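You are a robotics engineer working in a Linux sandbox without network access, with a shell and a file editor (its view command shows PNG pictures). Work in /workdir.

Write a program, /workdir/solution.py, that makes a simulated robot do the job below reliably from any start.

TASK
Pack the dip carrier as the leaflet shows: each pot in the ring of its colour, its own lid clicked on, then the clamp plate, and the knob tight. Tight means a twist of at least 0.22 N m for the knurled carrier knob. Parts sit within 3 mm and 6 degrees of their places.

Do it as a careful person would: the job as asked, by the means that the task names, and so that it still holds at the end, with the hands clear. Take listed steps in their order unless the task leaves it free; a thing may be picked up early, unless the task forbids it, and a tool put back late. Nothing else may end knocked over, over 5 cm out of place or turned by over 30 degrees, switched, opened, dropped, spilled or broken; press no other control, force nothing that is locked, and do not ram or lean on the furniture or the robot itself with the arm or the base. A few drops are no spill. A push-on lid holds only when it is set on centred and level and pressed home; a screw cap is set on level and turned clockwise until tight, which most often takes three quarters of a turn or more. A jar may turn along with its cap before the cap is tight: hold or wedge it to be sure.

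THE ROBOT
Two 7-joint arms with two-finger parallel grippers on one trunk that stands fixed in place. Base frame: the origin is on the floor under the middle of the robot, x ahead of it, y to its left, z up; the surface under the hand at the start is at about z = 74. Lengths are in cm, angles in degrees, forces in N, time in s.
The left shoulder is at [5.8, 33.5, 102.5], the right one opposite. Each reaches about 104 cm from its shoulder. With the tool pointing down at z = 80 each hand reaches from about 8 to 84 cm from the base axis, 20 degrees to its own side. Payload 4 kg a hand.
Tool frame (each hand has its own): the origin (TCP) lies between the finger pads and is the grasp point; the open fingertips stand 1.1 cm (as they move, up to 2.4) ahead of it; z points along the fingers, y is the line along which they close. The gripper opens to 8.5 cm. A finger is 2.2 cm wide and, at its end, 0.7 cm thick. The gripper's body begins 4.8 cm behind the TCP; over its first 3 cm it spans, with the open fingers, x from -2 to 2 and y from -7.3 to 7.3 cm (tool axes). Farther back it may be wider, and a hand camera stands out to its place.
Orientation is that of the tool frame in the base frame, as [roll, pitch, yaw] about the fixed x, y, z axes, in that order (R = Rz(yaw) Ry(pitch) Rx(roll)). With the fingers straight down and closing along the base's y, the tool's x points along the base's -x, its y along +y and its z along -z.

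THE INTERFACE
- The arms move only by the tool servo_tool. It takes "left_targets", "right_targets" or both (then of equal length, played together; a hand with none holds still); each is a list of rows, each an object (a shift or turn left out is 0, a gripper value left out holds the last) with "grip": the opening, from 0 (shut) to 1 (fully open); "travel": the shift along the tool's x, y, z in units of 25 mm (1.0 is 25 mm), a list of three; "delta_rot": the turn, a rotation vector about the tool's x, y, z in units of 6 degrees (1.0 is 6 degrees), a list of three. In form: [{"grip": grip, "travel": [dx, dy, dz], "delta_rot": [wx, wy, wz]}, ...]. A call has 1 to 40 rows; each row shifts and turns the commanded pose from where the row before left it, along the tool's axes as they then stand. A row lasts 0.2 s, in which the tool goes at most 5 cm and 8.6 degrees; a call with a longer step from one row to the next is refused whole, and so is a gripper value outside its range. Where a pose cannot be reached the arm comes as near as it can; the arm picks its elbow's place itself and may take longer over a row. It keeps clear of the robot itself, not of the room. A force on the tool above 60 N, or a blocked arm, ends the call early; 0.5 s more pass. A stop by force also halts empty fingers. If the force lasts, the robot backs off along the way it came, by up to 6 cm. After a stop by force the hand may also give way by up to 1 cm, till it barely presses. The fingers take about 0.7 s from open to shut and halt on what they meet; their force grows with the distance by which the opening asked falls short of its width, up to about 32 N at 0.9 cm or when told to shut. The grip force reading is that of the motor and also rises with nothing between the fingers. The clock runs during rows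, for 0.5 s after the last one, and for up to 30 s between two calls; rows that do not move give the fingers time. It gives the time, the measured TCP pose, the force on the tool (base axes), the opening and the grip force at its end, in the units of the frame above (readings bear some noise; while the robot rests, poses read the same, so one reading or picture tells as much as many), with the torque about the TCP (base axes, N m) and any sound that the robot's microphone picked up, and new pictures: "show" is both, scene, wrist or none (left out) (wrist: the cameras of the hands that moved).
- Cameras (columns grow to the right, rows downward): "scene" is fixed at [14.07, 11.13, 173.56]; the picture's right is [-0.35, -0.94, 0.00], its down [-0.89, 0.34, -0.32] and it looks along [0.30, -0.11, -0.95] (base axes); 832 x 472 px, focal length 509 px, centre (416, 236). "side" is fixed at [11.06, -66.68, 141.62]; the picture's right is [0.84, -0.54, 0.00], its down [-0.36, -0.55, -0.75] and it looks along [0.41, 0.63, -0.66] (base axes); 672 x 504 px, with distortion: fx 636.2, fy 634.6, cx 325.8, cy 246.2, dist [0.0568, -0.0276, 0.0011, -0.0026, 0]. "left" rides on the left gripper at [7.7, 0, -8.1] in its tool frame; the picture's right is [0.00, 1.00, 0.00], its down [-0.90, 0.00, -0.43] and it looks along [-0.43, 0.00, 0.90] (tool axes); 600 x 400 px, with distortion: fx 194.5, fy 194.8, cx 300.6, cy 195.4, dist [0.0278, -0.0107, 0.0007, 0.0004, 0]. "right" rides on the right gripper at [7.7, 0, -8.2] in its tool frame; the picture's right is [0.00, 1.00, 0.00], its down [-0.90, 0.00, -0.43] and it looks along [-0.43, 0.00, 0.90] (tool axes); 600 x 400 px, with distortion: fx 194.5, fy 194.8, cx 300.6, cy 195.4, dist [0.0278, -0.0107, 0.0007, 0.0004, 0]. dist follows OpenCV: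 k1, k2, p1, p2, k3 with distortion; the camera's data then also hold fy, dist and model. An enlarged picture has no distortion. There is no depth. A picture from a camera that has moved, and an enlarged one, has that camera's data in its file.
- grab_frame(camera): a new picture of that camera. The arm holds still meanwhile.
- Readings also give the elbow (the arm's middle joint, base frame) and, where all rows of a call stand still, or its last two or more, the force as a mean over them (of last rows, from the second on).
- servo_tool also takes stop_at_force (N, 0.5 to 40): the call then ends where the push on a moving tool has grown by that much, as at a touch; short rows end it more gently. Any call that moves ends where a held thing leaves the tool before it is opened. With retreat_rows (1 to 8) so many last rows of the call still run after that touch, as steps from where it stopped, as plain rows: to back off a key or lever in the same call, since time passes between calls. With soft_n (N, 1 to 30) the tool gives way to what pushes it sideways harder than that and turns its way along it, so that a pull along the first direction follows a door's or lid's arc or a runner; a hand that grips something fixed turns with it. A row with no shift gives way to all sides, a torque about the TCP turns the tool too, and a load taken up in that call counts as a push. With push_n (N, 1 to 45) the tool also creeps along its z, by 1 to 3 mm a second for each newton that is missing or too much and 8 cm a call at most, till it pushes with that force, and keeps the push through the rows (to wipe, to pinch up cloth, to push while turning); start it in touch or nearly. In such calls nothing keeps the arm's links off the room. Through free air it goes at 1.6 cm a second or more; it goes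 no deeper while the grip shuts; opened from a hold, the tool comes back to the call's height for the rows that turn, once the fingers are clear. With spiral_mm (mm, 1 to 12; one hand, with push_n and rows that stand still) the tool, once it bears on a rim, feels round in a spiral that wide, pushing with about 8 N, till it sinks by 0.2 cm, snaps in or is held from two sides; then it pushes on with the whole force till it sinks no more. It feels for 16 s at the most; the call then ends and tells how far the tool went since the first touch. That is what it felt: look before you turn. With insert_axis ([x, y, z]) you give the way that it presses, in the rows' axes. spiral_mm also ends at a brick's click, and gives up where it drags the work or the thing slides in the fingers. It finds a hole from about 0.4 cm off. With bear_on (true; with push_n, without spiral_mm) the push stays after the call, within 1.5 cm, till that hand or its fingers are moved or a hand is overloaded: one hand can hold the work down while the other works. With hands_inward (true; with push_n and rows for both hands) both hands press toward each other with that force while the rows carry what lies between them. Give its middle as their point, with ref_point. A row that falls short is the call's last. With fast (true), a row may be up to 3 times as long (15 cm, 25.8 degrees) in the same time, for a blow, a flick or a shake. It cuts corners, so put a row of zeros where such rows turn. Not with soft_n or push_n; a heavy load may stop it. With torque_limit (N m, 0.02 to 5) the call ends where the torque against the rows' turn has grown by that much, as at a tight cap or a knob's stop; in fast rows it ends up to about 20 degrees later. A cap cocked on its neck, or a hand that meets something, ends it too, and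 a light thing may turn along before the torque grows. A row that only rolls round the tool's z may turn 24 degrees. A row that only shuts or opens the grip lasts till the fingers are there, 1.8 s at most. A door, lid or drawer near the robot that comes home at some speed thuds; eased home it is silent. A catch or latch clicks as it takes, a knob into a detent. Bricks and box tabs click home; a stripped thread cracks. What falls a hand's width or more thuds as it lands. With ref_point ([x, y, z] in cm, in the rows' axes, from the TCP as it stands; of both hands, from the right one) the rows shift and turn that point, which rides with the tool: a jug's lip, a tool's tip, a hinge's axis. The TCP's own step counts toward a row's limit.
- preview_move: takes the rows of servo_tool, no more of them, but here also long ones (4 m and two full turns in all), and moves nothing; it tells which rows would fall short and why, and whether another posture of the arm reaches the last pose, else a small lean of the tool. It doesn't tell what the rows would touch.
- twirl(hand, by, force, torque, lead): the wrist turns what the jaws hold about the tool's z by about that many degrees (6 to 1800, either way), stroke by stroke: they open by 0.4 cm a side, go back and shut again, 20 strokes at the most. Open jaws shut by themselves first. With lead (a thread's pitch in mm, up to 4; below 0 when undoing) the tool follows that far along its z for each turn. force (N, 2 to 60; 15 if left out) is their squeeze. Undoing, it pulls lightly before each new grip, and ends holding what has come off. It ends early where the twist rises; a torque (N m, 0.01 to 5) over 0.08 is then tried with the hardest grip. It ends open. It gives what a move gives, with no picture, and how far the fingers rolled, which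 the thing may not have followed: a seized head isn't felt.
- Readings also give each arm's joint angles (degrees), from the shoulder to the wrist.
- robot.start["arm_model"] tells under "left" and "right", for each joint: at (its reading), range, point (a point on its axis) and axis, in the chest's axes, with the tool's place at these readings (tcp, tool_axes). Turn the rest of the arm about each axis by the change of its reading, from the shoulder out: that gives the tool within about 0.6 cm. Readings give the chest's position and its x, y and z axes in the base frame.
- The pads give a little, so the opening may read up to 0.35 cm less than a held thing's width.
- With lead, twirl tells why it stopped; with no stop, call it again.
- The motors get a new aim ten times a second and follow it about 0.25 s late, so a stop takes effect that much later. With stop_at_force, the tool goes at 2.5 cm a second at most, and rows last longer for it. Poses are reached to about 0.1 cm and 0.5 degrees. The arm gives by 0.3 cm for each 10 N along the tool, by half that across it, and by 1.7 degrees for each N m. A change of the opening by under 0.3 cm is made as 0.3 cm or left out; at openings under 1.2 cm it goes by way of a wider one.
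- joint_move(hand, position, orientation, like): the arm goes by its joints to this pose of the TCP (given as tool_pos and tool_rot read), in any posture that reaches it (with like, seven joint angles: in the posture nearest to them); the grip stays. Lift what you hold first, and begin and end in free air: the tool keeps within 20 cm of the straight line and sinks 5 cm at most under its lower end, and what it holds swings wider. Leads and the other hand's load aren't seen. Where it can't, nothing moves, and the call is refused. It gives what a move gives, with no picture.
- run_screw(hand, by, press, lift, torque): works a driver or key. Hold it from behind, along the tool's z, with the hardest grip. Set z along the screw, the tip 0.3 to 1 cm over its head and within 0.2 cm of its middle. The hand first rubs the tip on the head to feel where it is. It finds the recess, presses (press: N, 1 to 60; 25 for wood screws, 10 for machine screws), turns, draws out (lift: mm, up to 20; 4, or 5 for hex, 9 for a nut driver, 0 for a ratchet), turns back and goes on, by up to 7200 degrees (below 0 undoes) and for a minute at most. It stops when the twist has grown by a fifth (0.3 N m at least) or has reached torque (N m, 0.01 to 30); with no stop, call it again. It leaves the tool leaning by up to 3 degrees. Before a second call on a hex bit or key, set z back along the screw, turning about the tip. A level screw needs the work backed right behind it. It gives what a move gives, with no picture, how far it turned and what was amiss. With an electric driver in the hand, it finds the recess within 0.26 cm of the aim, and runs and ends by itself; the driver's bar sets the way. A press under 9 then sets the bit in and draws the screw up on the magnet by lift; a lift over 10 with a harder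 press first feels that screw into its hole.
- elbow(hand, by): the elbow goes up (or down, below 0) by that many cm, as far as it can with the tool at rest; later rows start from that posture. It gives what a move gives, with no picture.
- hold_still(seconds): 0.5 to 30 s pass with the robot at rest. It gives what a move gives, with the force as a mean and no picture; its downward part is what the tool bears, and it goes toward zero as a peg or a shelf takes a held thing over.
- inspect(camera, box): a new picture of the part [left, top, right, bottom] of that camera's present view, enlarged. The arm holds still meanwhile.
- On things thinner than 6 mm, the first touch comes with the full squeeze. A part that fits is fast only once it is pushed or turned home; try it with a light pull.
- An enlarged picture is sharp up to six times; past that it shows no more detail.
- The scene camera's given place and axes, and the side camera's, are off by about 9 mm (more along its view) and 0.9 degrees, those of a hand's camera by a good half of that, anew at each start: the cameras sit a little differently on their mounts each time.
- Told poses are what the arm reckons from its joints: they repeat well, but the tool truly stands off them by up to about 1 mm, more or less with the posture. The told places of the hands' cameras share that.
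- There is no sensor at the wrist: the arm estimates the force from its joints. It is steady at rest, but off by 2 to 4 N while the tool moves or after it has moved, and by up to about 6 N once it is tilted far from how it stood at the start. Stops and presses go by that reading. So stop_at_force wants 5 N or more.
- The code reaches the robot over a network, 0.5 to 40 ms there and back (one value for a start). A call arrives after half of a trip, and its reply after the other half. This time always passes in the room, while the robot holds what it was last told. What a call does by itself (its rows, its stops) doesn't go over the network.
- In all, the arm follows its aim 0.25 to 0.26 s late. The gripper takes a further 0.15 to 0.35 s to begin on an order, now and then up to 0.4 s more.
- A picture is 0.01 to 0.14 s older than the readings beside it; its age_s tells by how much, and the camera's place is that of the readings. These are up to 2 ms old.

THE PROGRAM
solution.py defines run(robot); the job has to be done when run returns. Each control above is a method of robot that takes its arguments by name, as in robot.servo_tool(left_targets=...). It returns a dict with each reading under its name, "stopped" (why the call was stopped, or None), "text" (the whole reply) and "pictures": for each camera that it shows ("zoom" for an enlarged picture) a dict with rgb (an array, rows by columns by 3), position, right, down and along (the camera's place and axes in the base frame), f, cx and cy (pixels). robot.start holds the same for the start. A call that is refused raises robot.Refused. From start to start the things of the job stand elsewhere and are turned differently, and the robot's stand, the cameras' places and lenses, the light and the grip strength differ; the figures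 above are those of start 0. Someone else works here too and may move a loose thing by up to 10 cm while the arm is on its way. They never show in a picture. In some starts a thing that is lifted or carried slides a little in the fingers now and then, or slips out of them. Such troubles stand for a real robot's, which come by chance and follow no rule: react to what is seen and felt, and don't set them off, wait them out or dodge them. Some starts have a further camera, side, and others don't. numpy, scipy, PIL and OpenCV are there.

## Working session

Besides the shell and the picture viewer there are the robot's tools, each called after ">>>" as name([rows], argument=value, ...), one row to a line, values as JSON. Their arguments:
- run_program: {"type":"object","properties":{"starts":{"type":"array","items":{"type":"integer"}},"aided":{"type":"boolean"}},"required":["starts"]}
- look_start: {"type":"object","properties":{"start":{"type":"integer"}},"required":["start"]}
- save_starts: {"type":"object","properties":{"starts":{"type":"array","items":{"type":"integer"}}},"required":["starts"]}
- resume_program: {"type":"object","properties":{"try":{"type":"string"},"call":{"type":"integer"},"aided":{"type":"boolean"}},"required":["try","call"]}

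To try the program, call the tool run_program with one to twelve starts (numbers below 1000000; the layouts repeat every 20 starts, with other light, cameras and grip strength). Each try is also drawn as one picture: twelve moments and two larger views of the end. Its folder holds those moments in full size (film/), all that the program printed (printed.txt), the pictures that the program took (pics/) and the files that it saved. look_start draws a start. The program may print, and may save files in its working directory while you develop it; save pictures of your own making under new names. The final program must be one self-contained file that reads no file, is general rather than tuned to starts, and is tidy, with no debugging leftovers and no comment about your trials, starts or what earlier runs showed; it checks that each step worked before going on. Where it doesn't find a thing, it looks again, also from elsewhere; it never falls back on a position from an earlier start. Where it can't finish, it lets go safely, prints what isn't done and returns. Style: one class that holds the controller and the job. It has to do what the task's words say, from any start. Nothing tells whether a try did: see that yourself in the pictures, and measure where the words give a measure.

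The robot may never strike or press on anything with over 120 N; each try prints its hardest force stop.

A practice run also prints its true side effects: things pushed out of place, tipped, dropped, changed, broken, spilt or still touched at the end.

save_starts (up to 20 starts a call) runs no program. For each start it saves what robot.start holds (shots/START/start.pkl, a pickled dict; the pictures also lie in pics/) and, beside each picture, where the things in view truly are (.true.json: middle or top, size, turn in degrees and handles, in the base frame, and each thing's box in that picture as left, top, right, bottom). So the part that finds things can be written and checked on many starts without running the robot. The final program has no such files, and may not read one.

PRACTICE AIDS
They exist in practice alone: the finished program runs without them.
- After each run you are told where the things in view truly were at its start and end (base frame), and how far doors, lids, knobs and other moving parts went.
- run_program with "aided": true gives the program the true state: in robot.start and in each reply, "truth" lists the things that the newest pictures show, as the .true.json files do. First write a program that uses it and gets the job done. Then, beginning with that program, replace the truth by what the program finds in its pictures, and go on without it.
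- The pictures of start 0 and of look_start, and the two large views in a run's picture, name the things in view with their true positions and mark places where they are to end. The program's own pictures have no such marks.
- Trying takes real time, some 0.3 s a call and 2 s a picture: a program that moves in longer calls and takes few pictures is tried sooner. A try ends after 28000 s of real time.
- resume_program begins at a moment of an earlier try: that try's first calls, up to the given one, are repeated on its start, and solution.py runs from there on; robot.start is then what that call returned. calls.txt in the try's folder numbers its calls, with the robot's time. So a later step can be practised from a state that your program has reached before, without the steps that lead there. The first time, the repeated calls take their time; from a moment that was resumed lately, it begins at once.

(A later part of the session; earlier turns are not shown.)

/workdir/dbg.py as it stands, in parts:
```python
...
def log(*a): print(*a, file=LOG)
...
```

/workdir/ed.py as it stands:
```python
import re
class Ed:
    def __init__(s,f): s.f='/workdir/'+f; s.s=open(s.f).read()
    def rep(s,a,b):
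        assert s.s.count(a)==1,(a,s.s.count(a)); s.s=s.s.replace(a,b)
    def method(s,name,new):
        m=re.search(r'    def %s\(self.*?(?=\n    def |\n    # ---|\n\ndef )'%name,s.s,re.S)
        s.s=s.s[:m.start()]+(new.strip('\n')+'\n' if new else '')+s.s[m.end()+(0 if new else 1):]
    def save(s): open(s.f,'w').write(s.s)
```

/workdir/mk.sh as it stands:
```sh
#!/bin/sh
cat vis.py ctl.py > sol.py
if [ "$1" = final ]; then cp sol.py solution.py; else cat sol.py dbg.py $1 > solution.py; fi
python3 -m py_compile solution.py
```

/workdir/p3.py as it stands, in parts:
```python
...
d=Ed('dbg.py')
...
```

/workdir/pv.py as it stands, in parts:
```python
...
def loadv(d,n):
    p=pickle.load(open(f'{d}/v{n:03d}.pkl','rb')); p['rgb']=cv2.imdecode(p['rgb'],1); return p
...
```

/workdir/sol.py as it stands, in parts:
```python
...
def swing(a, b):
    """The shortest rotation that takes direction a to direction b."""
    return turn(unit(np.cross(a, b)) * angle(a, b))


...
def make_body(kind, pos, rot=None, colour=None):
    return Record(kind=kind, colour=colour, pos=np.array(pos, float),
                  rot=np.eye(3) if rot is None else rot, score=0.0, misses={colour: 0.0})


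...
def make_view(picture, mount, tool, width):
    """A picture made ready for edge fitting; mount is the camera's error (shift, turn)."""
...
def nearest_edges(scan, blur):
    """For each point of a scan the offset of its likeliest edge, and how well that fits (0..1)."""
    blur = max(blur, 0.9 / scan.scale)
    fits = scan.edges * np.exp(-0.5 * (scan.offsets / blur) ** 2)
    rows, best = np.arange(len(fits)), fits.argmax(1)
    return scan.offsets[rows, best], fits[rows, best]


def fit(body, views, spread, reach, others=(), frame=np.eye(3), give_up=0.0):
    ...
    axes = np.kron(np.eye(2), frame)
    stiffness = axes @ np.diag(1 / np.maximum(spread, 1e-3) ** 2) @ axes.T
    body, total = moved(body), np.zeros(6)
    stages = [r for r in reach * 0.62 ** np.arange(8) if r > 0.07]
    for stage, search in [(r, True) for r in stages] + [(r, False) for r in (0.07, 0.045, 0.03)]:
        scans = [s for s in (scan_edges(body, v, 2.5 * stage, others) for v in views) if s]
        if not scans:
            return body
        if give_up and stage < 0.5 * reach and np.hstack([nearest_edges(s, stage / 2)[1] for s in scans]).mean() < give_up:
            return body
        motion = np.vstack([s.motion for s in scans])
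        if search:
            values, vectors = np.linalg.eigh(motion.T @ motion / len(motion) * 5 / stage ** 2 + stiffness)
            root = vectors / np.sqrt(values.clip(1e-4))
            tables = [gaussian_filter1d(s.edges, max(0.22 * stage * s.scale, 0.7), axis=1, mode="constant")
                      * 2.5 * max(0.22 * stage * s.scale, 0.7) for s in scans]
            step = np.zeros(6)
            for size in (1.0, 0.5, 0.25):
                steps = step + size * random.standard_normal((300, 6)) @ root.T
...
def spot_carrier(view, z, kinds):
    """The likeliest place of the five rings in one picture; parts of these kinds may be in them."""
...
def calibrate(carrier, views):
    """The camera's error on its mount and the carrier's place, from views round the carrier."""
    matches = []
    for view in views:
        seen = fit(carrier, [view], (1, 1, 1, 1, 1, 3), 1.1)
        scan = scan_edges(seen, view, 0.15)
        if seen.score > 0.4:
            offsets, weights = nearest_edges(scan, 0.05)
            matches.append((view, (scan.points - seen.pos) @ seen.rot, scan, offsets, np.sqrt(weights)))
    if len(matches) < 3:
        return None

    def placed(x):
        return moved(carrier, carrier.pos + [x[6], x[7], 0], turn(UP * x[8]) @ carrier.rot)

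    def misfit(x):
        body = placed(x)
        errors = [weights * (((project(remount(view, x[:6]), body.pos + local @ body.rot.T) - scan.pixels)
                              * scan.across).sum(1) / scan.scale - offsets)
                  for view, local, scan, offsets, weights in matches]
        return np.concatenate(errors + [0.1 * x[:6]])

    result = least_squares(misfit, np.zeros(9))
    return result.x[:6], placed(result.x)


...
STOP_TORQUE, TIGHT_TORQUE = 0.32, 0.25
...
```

```bash
cd /workdir; sed -n 361,700p ctl.py; cat dbg.py
```

```text
                rot = attitude(yaw_at(hand, spot, twist)) @ turn([0, TURN_LEAN, 0])
                pos = resting(name[0], spot, rot @ hold.rot, self.table() + BOARD).pos - rot @ hold.pos
                options.append((self.cost(hand, name, pos, rot) + 4 * max(4.5 - room, 0), pos, rot))
        return min(options, key=lambda option: option[0])

    def plan(self, name):
        """The hand, hold and yaw that suit both where the part lies and where it goes next."""
        part, best = self.loose[name], (np.inf,)
        tilt = tilt_of(part)
        leans = range(-28, 29, 4) if tilt < TOPPLED else range(62, 91, 7) if tilt < 125 else [90 + TURN_LEAN]
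        options = [(bool(lean) + abs(lean) / (4 * GRIPS[part.kind][1]) + 0.3 * max(-SIDES[hand] * part.pos[1], 0),
                    hand, lean) for hand in SIDES for lean in leans]
        for extra, hand, lean in sorted(options):
            if extra < best[0]:
                hold = planned_hold(part.kind, lean)
                cost, yaw = self.best_yaw(hand, part, hold)
                if extra + cost < best[0]:
                    then = (self.best_yaw(hand, self.seat(name), hold) if tilt < TOPPLED
                            else self.best_turn(hand, name, hold))
                    best = min(best, (extra + cost + then[0], hand, hold, yaw), key=lambda option: option[0])
        return best[1:]

    def approach(self, name):
        """Bring the open fingers just over a part; gives it as seen from there, and the pose to take it in."""
        last = []
        for _ in range(4):
            self.search([name], last)
            if name not in self.loose:
                raise RuntimeError("it wasn't found")
            part = self.loose[name]
            width, depth = GRIPS[part.kind]
            hand, hold, yaw = self.plan(name)
            self.use(hand)
            pos, rot = tool_pose(part, hold, yaw)
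            self.shunned.append((hand, pos, rot))
            self.travel(pos - rot[:, 2] * 11 - rot[:, 0], rot, within=2)
            self.grip(width + SPARE)
            views = [self.look(part.pos, 10)]
            seen = self.refit(name, views, 0.9)
            if seen and angle(seen.rot[:, 2], part.rot[:, 2]) < 20:
                pos, rot = tool_pose(seen, hold, yaw)
                self.move(pos - rot[:, 2] * 6.5, rot)
                if self.feel(pos - rot[:, 2] * (depth + 1.1), force=10, pace=0.5) > 0.8:
                    raise RuntimeError("the fingers didn't get down to it")
                self.play([STILL])
                views.append(self.look(seen.pos - seen.rot[:, 2], 7 if part.kind == "plate" else 4.5))
                seen = self.refit(name, views, 0.4)
                if seen and angle(seen.rot[:, 2], part.rot[:, 2]) < 25:
                    return seen, tool_pose(seen, hold, yaw)
            last = [part.pos]
        raise RuntimeError("it wasn't seen well enough to take it")

    def pick(self, name):
        """Take a part; where a finger lands on something beside it, try again from other sides."""
        for _ in range(4):
            part, (pos, rot) = self.approach(name)
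            width, depth = GRIPS[part.kind]
            self.move(pos - rot[:, 2] * (depth + 0.5), rot, pace=1.0, within=0.2)
            self.shunned.pop()
            free = self.reading("force")[2]
            if self.feel(pos, force=7) < 0.3:
                self.grip(0)
                if abs(self.width() - width) < 0.4 and self.reading("force")[2] - free < 9:
                    self.taken_at.append(self.pose())
                    self.hold(part)
                    return
                self.grip(width + SPARE)
            self.blocked.append((pos, rot[:, 1]))
        raise RuntimeError("the fingers didn't get hold of it")

    def hold(self, part):
        """Note where the part is in the tool's frame."""
        pos, rot = self.pose()
        self.held = moved(part, rot.T @ (part.pos - pos), rot.T @ part.rot)

    def in_hand(self):
        pos, rot = self.pose()
        return moved(self.held, pos + rot @ self.held.pos, rot @ self.held.rot)

    def let_go(self):
        part = self.in_hand()
        self.loose[part.kind, part.colour] = part
        self.held = None
        self.grip(GRIPS[part.kind][0] + SPARE)

    # ------------------------------------------------------------ setting down

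    def seat(self, name):
        """A part as it is to sit on the carrier."""
        kind, colour = name
        ring = RINGS[self.rings[COLOURS.index(colour)]] if colour else np.zeros(3)
        return make_body(kind, self.carrier.pos + self.carrier.rot @ ring + UP * SEATS[kind], colour=colour)

    def carry(self, goal, end):
        """Lift the held part and carry it till the TCP is over the goal: above the pots, round the post."""
        (pos, rot), centre = self.pose(), self.carrier.pos
        a, b = (complex(*(p - centre)[:2]) for p in (pos, goal))
        s = np.linspace(0, 1, 25)
        way = a + s * (b - a)
        inner, outer = np.minimum([abs(b), abs(a)], BASE_RADIUS)
        round_post = self.held.colour and min(inner, outer) > RING_CIRCLE - 2
        if round_post and np.abs(way).min() < min(inner, outer) - 0.3:
            way = np.r_[a, (outer + s * (inner - outer)) * np.exp(1j * (np.angle(a) + s * np.angle(b / a))), b]
        hang = min(z_range(moved(self.held, r @ self.held.pos, r @ self.held.rot))[0] for r in (rot, end))
        height = (SEATS["lid"] if round_post else POST_HEIGHT) + 1.4 - hang
        way = centre + np.column_stack(np.broadcast_arrays(way.real, way.imag, height))
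        self.move(np.r_[pos[:2], max(way[0, 2], pos[2])], pace=1.0)
        self.move(way[-1], end, via=way[1:-1], pace=2.0)

    def sight(self):
        """Measure the held part and the carrier in one picture."""
        part = self.in_hand()
        view = self.look((part.pos + self.carrier.pos + UP * 2) / 2, 11)
        seen = fit(part, [view], (0.4, 0.06, 0.5, 1.5, 8, 0), 0.8, frame=self.pose()[1])
        if seen.score < 0.45:
            raise RuntimeError("it wasn't seen in the fingers")
        rot = self.pose()[1]
        self.hold(moved(seen, rot=swing(seen.rot[:, 2], -rot[:, 2]) @ seen.rot)
                  if angle(seen.rot[:, 2], -rot[:, 2]) < 1.5 else seen)
        mark, *cover = self.fixed()[-1:] if part.kind == "knob" else self.fixed()
        found = fit(mark, [view], (0.5, 0.5, 0, 0, 0, 2 if mark is self.carrier else 0), 0.5, [seen] + cover)
        if found.score < 0.45:
            raise RuntimeError("the carrier isn't where it was")
        self.carrier = moved(self.carrier, self.carrier.pos + found.pos - mark.pos,
                             found.rot @ mark.rot.T @ self.carrier.rot)

    def set_on(self, name):
        """Carry the held part to its seat, lower it into place and let go; if it sticks, measure it anew."""
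        kind = name[0]
        entry, rest = ENTRIES[kind]
        yaw = self.best_yaw(self.hand, self.seat(name), self.held)[1]
        pos, rot = tool_pose(self.seat(name), self.held, yaw)
        self.shunned.append((self.hand, pos, rot))
        for tries in (4, 16):
            self.carry(pos - attitude(yaw)[:, 0] * (6.0 if kind == "plate" else 0), rot)
            self.sight()
            pos, rot = tool_pose(self.seat(name), self.held, yaw)
            self.move(pos + UP * (entry + 0.5), rot, via=[np.r_[pos[:2], self.pose()[0][2]]], pace=1.0, within=0.12)
            self.sounds = ""
            if self.lower(pos + UP * rest, rot, -0.12 if kind == "lid" else 0.25, tries):
                self.let_go()
                return
        raise RuntimeError("it didn't go into its place")

    def lower(self, pos, rot, past, tries):
        """Feel down to a place, aiming that far past it; where the part stands on an edge, try a little beside."""
        place = pos
        for count in range(tries):
            if self.feel(place - UP * past, force=7, pace=0.15) - past < 0.3:
                return True
            place = pos + turn(UP * 137.5 * count) @ [0.055 * np.sqrt(count), 0, 0]
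            self.move(np.r_[place[:2], self.pose()[0][2] + 0.4], rot, within=0.07)
        return False

    def turn_over(self, name):
        """Lay a part down with the tool leaning: from its side it comes upright, from its top on its side."""
        pos, rot = self.best_turn(self.hand, name, self.held)[1:]
        self.shunned.append((self.hand, pos, rot))
        self.lay_down(pos, rot)

    def lay_down(self, pos, rot):
        self.carry(pos, rot)
        self.move(pos + UP * 1.2, pace=1.0)
        self.feel(pos - UP, force=6, pace=0.2)
        self.let_go()

    def put_back(self):
        """Set what the fingers still hold down where it was taken, and let go."""
        if self.held and abs(self.width() - GRIPS[self.held.kind][0]) < 0.5:
            self.lay_down(*self.taken_at[-1])
        elif self.held:
            self.let_go()

    def on_seat(self, name, play):
        """Look whether a part lies level on its seat, and at most that much too high."""
        seat = self.seat(name)
        if name not in self.loose or flat_distance(self.loose[name].pos, seat.pos) > 1:
            return False
        radius = 7 if seat.kind == "plate" else 5.5
        cover = [body for body in self.around(name) if body.pos[2] > seat.pos[2] - 0.2]
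        self.rise(seat.pos[2] + 8)
        for twist in (None, 60, 150, 240):
            if twist is None and np.linalg.norm(self.pose()[0] - seat.pos) > 10:
                continue
            view = self.look_down(seat.pos - UP, 10, radius, twist, 0) if twist else self.look(seat.pos - UP, radius)
            seen = fit(moved(seat, seat.pos + UP * (play - 0.3)), [view], (0.5, 0.5, 0.5, 5, 5, 0), 0.6, cover)
            if seen.score > 0.45:
                self.loose[name] = seen
                centred = flat_distance(seen.pos, seat.pos) < (0.9 if seat.kind == "knob" else 0.3)
                if centred and -0.4 < seen.pos[2] - seat.pos[2] < play and tilt_of(seen) < 4:
                    return True
        return False

    # ------------------------------------------------------------ fastening

    def press(self, top, force):
        """Press on a spot with the shut fingertips; gives how much higher it was than thought."""
        pos = top + UP * tip_reach(0)
        if stretch(self.hand, pos, attitude(0)) > 70:
            self.use("left" if self.hand == "right" else "right")
        if flat_distance(self.pose()[0], pos) > 3:
            self.travel(pos + UP * 6, self.upright(pos, 90))
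        here, rot = self.aim()
        self.move(pos + UP * 1.5, swing(-rot[:, 2], UP) @ rot, via=[np.r_[here[:2], pos[2] + 1.5]], pace=1.5)
        self.grip(0)
        self.feel(pos - UP * 0.3, force=6, pace=0.2)
        self.push(force, 2.0)
        high = self.pose()[0][2] - pos[2]
        self.rise(pos[2] + 4)
        self.grip(FULL_OPENING)
        return high

    def click(self, name):
        """Press a lid home, until it is heard to snap."""
        for force in (30, 42):
            high = self.press(self.seat(name).pos, force)
            if "snap" in self.sounds and high < 0.35:
                self.clicked.append(name)
                return
        raise RuntimeError("it didn't click on")

    def stroke(self, span):
        """Turn the knob clockwise and let go; gives whether the torque stopped it, and the twist it then bore.

        The torque reading shifts as the arm moves, so the twist is its drop as the jaws open.
        """
        width = GRIPS["knob"][0]
        pos = self.seat(("knob", None)).pos + UP * (tip_reach(width) - GRIPS["knob"][1])
        middle = yaw_at(self.hand, pos, 175)
        self.move(pos + UP * KNOB_PITCH * span / 360, attitude(middle + span / 2), pace=1.0, within=0.25)
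        self.grip(0)
        if abs(self.width() - width) > 0.4:
            raise RuntimeError("the fingers didn't get hold of it")
        stopped = self.play(self.rows_to([pos], attitude(middle - span / 2 + 12)), torque_limit=STOP_TORQUE)
        self.play(self.rows_to([pos], turn(UP * -12) @ self.aim()[1]) + [STILL] * 2)
        held = self.reading("moment")[2]
        self.grip(width + SPARE)
        return bool(stopped), held - self.reading("moment")[2]

    def tighten(self):
        """Screw the knob down until four strokes in a row find it tight; a lid that pops may slacken it."""
        top = self.seat(("knob", None)).pos
        if self.pose()[0][2] > top[2] + 4:
            self.travel(top + UP * 5, self.upright(top, 175))
            self.grip(GRIPS["knob"][0] + SPARE)
        self.sounds = ""
        twists, quiet = [], 0
        for _ in range(45):
            pops = self.sounds.count("pop")
            stopped, twist = self.stroke(42 if twists else 216)
            twists = twists + [twist] if stopped else []
            quiet = quiet + 1 if self.sounds.count("pop") == pops else 0
            if len(twists) >= (4 if quiet >= 3 else 10) and np.mean(twists[-4:]) > TIGHT_TORQUE:
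                return
        raise RuntimeError("it didn't get tight")

    def lids_fast(self):
        """A lid may pop under the plate as that is screwed down; it then snaps shut again."""
        return self.sounds.count("pop") <= self.sounds.count("snap")

    def press_lids_again(self):
        for colour in COLOURS:
            if not self.lids_fast():
                top = self.seat(("lid", colour)).pos
                self.press(top + 0.6 * unit((top - self.carrier.pos) * [1, 1, 0]), 30)
        if not self.lids_fast():
            raise RuntimeError("a lid has come loose under the plate")

    # ------------------------------------------------------------ the job

    def get_ready(self):
        """Measure each hand's camera on the carrier, and look for all parts."""
        for self.hand in SIDES:
            self.park()
        for hand in SIDES:
            if hand not in self.tints:
                self.use(hand)
                self.find_carrier()
        self.search(STEPS)

    def next_part(self):
        """The nearest part of the leaflet's present step; one that keeps failing waits till there is more room."""
        def burden(name):
            distance = flat_distance(self.loose[name].pos, self.carrier.pos) if name in self.loose else 100
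            return distance + 15 * max(self.setbacks[name] - 1, 0) * (distance > BASE_RADIUS)

        left = [name for name in STEPS if name not in self.packed]
        return min((name for name in left if name[0] == left[0][0] and self.setbacks[name] < ATTEMPTS),
                   key=burden, default=None)

    def pack(self, name):
        """One attempt at a step; a part that an earlier one left on its seat isn't taken up again."""
        kind = name[0]
        if (kind == "lid" and name not in self.clicked) or not self.on_seat(name, ENTRIES[kind][1] + 0.3):
            self.pick(name)
            if angle(self.held.rot[:, 2], -UP) > 45:
                self.turn_over(name)
                raise RuntimeError("it had toppled and was turned")
            self.set_on(name)
            if kind == "lid":
                self.click(name)
        if kind == "knob":
            self.tighten()
            self.press_lids_again()
        if not self.on_seat(name, 0.3):
            raise RuntimeError("it doesn't sit in its place")
        self.packed.append(name)
        del self.loose[name]
        self.shunned, self.blocked = [], []

    def attempt(self, what, *actions):
        """Do the actions in turn; gives whether all of them worked."""
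        try:
            for action in actions:
                action()
        except (RuntimeError, self.robot.Refused) as trouble:
            print(f"{what}: {trouble}")
            self.aims.clear()
            return False
        return True

    def run(self):
        ready = worked = any(self.attempt("looking", self.get_ready) for _ in range(ATTEMPTS))
        while ready and (name := self.next_part()):
            recovery = [] if worked else [self.put_back, self.find_carrier]
            worked = self.attempt(label(name), *recovery, lambda: self.pack(name))
            self.setbacks[name] += not worked
        self.attempt("letting go", self.put_back)
        for self.hand in (self.hand, *SIDES):
            self.attempt("parking", self.park)
        left = [label(name) for name in STEPS if name not in self.packed]
        print("not done: " + ", ".join(left) if left else "the carrier is packed")


def run(robot):
    Packer(robot).run()


# ================================================================ practice wrapper
import pickle, time, traceback
np.set_printoptions(precision=2, suppress=True, linewidth=200)
LOG = open('log.txt', 'w', buffering=1)
def log(*a): print(*a, file=LOG)
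def show(b): return 'None' if b is None else f'{b.colour or ""} {b.kind} {b.pos} t{tilt_of(b):.1f} s{b.score:.2f}'
DBG = Record(twists=[], n=0, calls=0, depth=0, quiet=0)
_fit = fit
def fit(body, views, *a, **k):
    r = _fit(body, views, *a, **k)
    if not DBG.quiet: log('      fit', show(r), 'd', r.pos - body.pos, 'pics', [v.n for v in views])
    return r
def _quiet(f):
    def g(*a, **k):
        DBG.quiet += 1
        try: r = f(*a, **k)
        finally: DBG.quiet -= 1
        if f.__name__ in ('spot_parts', 'spot_fallen'):
            for b in r[:12 if f.__name__ == 'spot_parts' else 0] + [b for i, b in enumerate(r) if f.__name__ == 'spot_fallen' and all(np.linalg.norm(middle_of(b) - middle_of(o)) > 1 for o in r[:i])]: log('      ' + f.__name__, show(b))
        if f.__name__ == 'calibrate' and r: log('      cal', r[0], r[1].pos)
        return r
    return g
spot_parts = _quiet(spot_parts); spot_fallen = _quiet(spot_fallen); calibrate = _quiet(calibrate)
class Spy:
    def __init__(s, robot): s.r = robot; s.start = robot.start; s.Refused = robot.Refused; s.p = None
    def __getattr__(s, name):
        def f(**k):
            r = getattr(s.r, name)(**k); DBG.calls += 1
            if name == 'inspect': s.pic = r['pictures']['zoom']; return r
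            h = s.p.hand; rows = k.get(h + '_targets', [])
            log(f'    #{DBG.calls} {name[:5]} {h[0]} n{len(rows)}', {a: b for a, b in k.items() if 'targets' not in a and a != 'hand'} or '', 'g%.2f' % rows[0]['grip'] if rows and 'grip' in rows[0] else '',
                't', r.get('time_s'), r.get(h + '_tool_pos'), r.get(h + '_tool_rot'), 'F', r.get(h + '_force'), 'Mz', r.get(h + '_moment', [0] * 3)[2], 'w', r.get(h + '_gripper_width'), 'J', np.round(r.get(h + '_joint angles', [0] * 7)).astype(int).tolist(),
                ('e', np.array(r[h + '_tool_pos']) - s.p.aims[h][0])[1] if h in s.p.aims else '', (r.get('stopped') or '')[:70], {a: b for a, b in r.items() if not a.startswith(('left', 'right', 'chest', 'stopped')) and a not in ('text', 'pictures', 'time_s', 'stopped', 'truth')} or '')
            return r
        return f
def _trace(name):
    f = getattr(Packer, name)
    def g(self, *a, **k):
        log(f'> {name}', *[x for x in a if isinstance(x, (str, tuple))], f'(after call {DBG.calls})')
        if name == 'pack': pickle.dump({k: v for k, v in self.__dict__.items() if k not in ('robot', 'state', 'plan', 'set_on')}, open(f'state{DBG.calls}.pkl', 'wb'))
        try: return f(self, *a, **k)
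        except RuntimeError as e:
            log(f'!! {name}: {e}'); raise
    setattr(Packer, name, g)
for _n in 'find_carrier survey pack carry sight click tighten on_seat put_back turn_over press_lids_again'.split():
    if hasattr(Packer, _n): _trace(_n)
_plan = Packer.plan
def plan(self, name):
    t = time.process_time(); r = _plan(self, name); part = self.loose[name]; pos, rot = tool_pose(part, r[1], r[2])
    log(f'  PLAN {show(part)} {r[0]} lean {np.degrees(np.arctan2(r[1].rot[0, 2], -r[1].rot[2, 2])):.0f} twist {(r[2] - yaw_at(r[0], part.pos, 0)) * SIDES[r[0]]:.0f} d {stretch(r[0], pos, rot):.1f} clear {clearance(pos, rot, GRIPS[part.kind][0] + SPARE, self.around(name)):.1f} cpu {time.process_time() - t:.1f}')
    return r
Packer.plan = plan
_stroke = Packer.stroke
def stroke(self, span):
    r = _stroke(self, span); log(f'  STROKE {span} {r[1]:.2f} {r[0]} {self.sounds}'); DBG.twists.append(('S' if r[0] else '') + '%d' % (100 * r[1])); return r
Packer.stroke = stroke
_look = Packer.look
def look(self, target, radius):
    v = _look(self, target, radius); DBG.n += 1; v.n = DBG.n
    p = dict(self.robot.pic); p['rgb'] = cv2.imencode('.png', p['rgb'])[1]
    p.update(tool=self.pose(), hand=self.hand, width=self.width(), mount=self.mounts.get(self.hand, np.zeros(6)))
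    pickle.dump(p, open(f'v{DBG.n:03d}.pkl', 'wb')); log(f'    look {DBG.n}', v.rgb.shape, 'grain %.3f' % v.grain)
    return v
Packer.look = look
def run(robot):
    spy = Spy(robot); p = Packer(spy); spy.p = p; t = time.time()
    try: MAIN(p)
    except Exception: traceback.print_exc(file=LOG); print(traceback.format_exc()[-600:])
    print('twists', *DBG.twists[9:40], 'pops', p.sounds.count('pop'), p.sounds.count('snap'), 'calls', DBG.calls, 'pics', DBG.n, 'sim', p.state['time_s'], 'real %.0f' % (time.time() - t))
def MAIN(p): p.run()
def resume(p, path):
    p.__dict__.update(pickle.load(open('/workdir/runs/' + path, 'rb'))); p.__dict__.setdefault('aims', {})
```

```bash
cd /workdir; cp ctl.py ctl_v4.py; cp vis.py vis_v4.py
python3 - <<'E'
from ed import Ed
e=Ed('ctl.py')
e.rep('''            if len(twists) >= (4 if quiet >= 3 else 10) and np.mean(twists[-4:]) > TIGHT_TORQUE:
                return
''','''            if len(twists) >= 4 and quiet >= 3 and np.mean(twists[-4:]) > TIGHT_TORQUE:
                return
            if len(twists) >= 10 and max(twists) > TIGHT_TORQUE:
                return
''')
e.rep('''"""Screw the knob down until four strokes in a row find it tight; a lid that pops may slacken it."""''',
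'''"""Screw the knob down until the torque stops stroke after stroke; a lid that pops may slacken it."""''')
e.save()
e=Ed('vis.py')
e.rep('''    result = least_squares(misfit, np.zeros(9))
    return result.x[:6], placed(result.x)
''','''    result = least_squares(misfit, np.zeros(9))
    return (result.x[:6], placed(result.x)) if np.sqrt(np.mean(result.fun ** 2)) < 0.035 else None
''')
e.rep('''    """The camera's error on its mount and the carrier's place, from views round the carrier."""''',
'''    """The camera's error on its mount and the carrier's place, from views round it; None if they disagree."""''')
e.rep('''        if give_up and stage < 0.5 * reach and np.hstack([nearest_edges(s, stage / 2)[1] for s in scans]).mean() < give_up:
            return body
''','''        if give_up and stage < 0.5 * reach:
            if np.hstack([nearest_edges(s, stage / 2)[1] for s in scans]).mean() < give_up:
                return body
''')
e.save()
E
./mk.sh; awk 'length>120{print FILENAME": "FNR": "length}' vis.py ctl.py; python3 -m pyflakes sol.py 2>&1 | head; grep -h "cal " runs/019/*/log.txt 2>/dev/null | head -3; ls runs/022 | head; cat t14.py | head -40
```

```text
python3.13: No module named pyflakes
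import sol as S, pv, glob, re, numpy as np
np.set_printoptions(precision=2, suppress=True, linewidth=200)
res=[]
_ls=S.least_squares
def ls(f,x0):
    r=_ls(f,x0); res.append(np.sqrt(np.mean(r.fun**2))); return r
S.least_squares=ls
for d in sorted(glob.glob('runs/019_*')+glob.glob('runs/022_*')+glob.glob('runs/017_*'))[::2]:
    L=open(d+'/log.txt').read()
    m=re.search(r'fit  carrier \[(.*?)\].*pics \[(\d+), (\d+), (\d+), (\d+)\]',L)
    ns=[int(x) for x in m.groups()[1:]]
    P=[pv.loadv(d,n) for n in ns]
    mk=lambda p:S.make_view(p,np.zeros(6),p['tool'],p['width'])
    c=S.spot_carrier(mk(pv.loadv(d,ns[0]-1)),75.6,[]); c=S.make_body('carrier',np.r_[c.pos[:2],75.6],S.swing(c.rot[:,2],S.UP)@c.rot)
    out=[]
    for shift,k in((0,0),(.3,2),(.6,1),(1,3),(1.5,2),(3,3)):
        Q=[dict(p,position=np.array(p['position'])+[shift*(i>=k),0,0]) for i,p in enumerate(P)]
        V=[mk(p) for p in Q]; r=S.calibrate(c,V)
        if shift==0: m0=r[0]
        out.append('none' if r is None else '%.3f/%.2f/%.2f'%(res[-1],np.abs(r[0]-m0)[:3].max(),min(S.support(r[1],[S.remount(v,r[0])]) for v in V)))
    print(d[5:],*out)ls: cannot access 'runs/022': No such file or directory
```

```bash
cd /workdir; cat > t15.py <<'E'
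import sol as S, pv, glob, re, numpy as np
from multiprocessing import Pool
np.set_printoptions(precision=3, suppress=True, linewidth=200)
res=[]
_ls=S.least_squares
def ls(f,x0):
    r=_ls(f,x0); res.append(np.sqrt(np.mean(r.fun**2))); return r
S.least_squares=ls
def one(d):
    L=open(d+'/log.txt').read()
    out=[]
    for m in list(re.finditer(r'fit  carrier \[(.*?)\].*pics \[(\d+), (\d+), (\d+), (\d+)\]',L))[:2]:
        ns=[int(x) for x in m.groups()[1:]]
        P=[pv.loadv(d,n) for n in ns]
        mk=lambda p:S.make_view(p,np.zeros(6),p['tool'],p['width'])
        c=S.spot_carrier(mk(pv.loadv(d,ns[0]-1)),75.6,[]); c=S.make_body('carrier',np.r_[c.pos[:2],75.6],S.swing(c.rot[:,2],S.UP)@c.rot)
        r=S.calibrate(c,[mk(p) for p in P])
        out.append('%.3f%s z%s'%(res[-1],'' if r else 'NONE',m.group(1).split()[2]))
    return d[5:]+' '+' '.join(out)
if __name__=='__main__':
    with Pool(4) as p: print(*p.map(one,sorted(glob.glob('runs/019_*')+glob.glob('runs/022_*')+glob.glob('runs/017_*'))),sep='\n')
E
nproc; python3 t15.py
python3 - <<'E'
import ast,re
src=open('/workdir/sol.py').read()
t=ast.parse(src)
names=set()
for n in ast.walk(t):
    if isinstance(n,ast.FunctionDef): names.add(n.name)
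    if isinstance(n,ast.Name) and isinstance(n.ctx,ast.Store): names.add(n.id)
    if isinstance(n,ast.alias): names.add(n.asname or n.name)
print([n for n in names if len(re.findall(r'\b%s\b'%re.escape(n),src))<2])
E
```

```text
2
017_start10 0.021 z75.66 0.020 z75.56
017_start11 0.022 z75.56 0.019 z75.66
017_start12 0.020 z75.59 0.020 z75.57
017_start13 0.021 z75.59 0.021 z75.59
017_start14 0.022 z75.59 0.021 z75.56
017_start15 0.021 z75.56 0.025 z75.53
017_start16 0.022 z75.58 0.022 z75.58
017_start18 0.024 z75.55 0.024 z75.53
017_start19 0.021 z75.56 0.021 z75.57
017_start7 0.020 z75.54 0.021 z75.58
017_start8 0.022 z75.56 0.019 z75.58
017_start9 0.020 z75.56 0.021 z75.48
019_start120 0.021 z75.57 0.018 z75.58
019_start121 0.021 z75.66 0.021 z75.59
019_start122 0.020 z75.6 0.019 z75.59
019_start123 0.020 z75.61 0.021 z75.58
019_start124 0.022 z75.56 0.021 z75.57
019_start125 0.022 z75.62 0.018 z75.6
019_start126 0.021 z75.57 0.025 z75.59
019_start137 0.020 z75.58 0.020 z75.58
019_start14 0.021 z75.58 0.022 z75.54
019_start17 0.021 z75.54 0.027 z75.56
019_start3 0.022 z75.59 0.023 z75.58
019_start6 0.020 z75.58 0.020 z75.56
022_start15 0.021 z75.57 0.021 z75.5
022_start2 0.023 z75.48 0.021 z75.59
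022_start5 0.019 z75.55 0.025 z75.59
022_start9 0.020 z75.56 0.020 z75.5
['__init__']
```

```bash
cd /workdir; sed -i 's/result.fun \*\* 2)) < 0.035/result.fun ** 2)) < 0.045/' vis.py; ./mk.sh; grep -c "def MAIN" solution.py
```

```text
1
```

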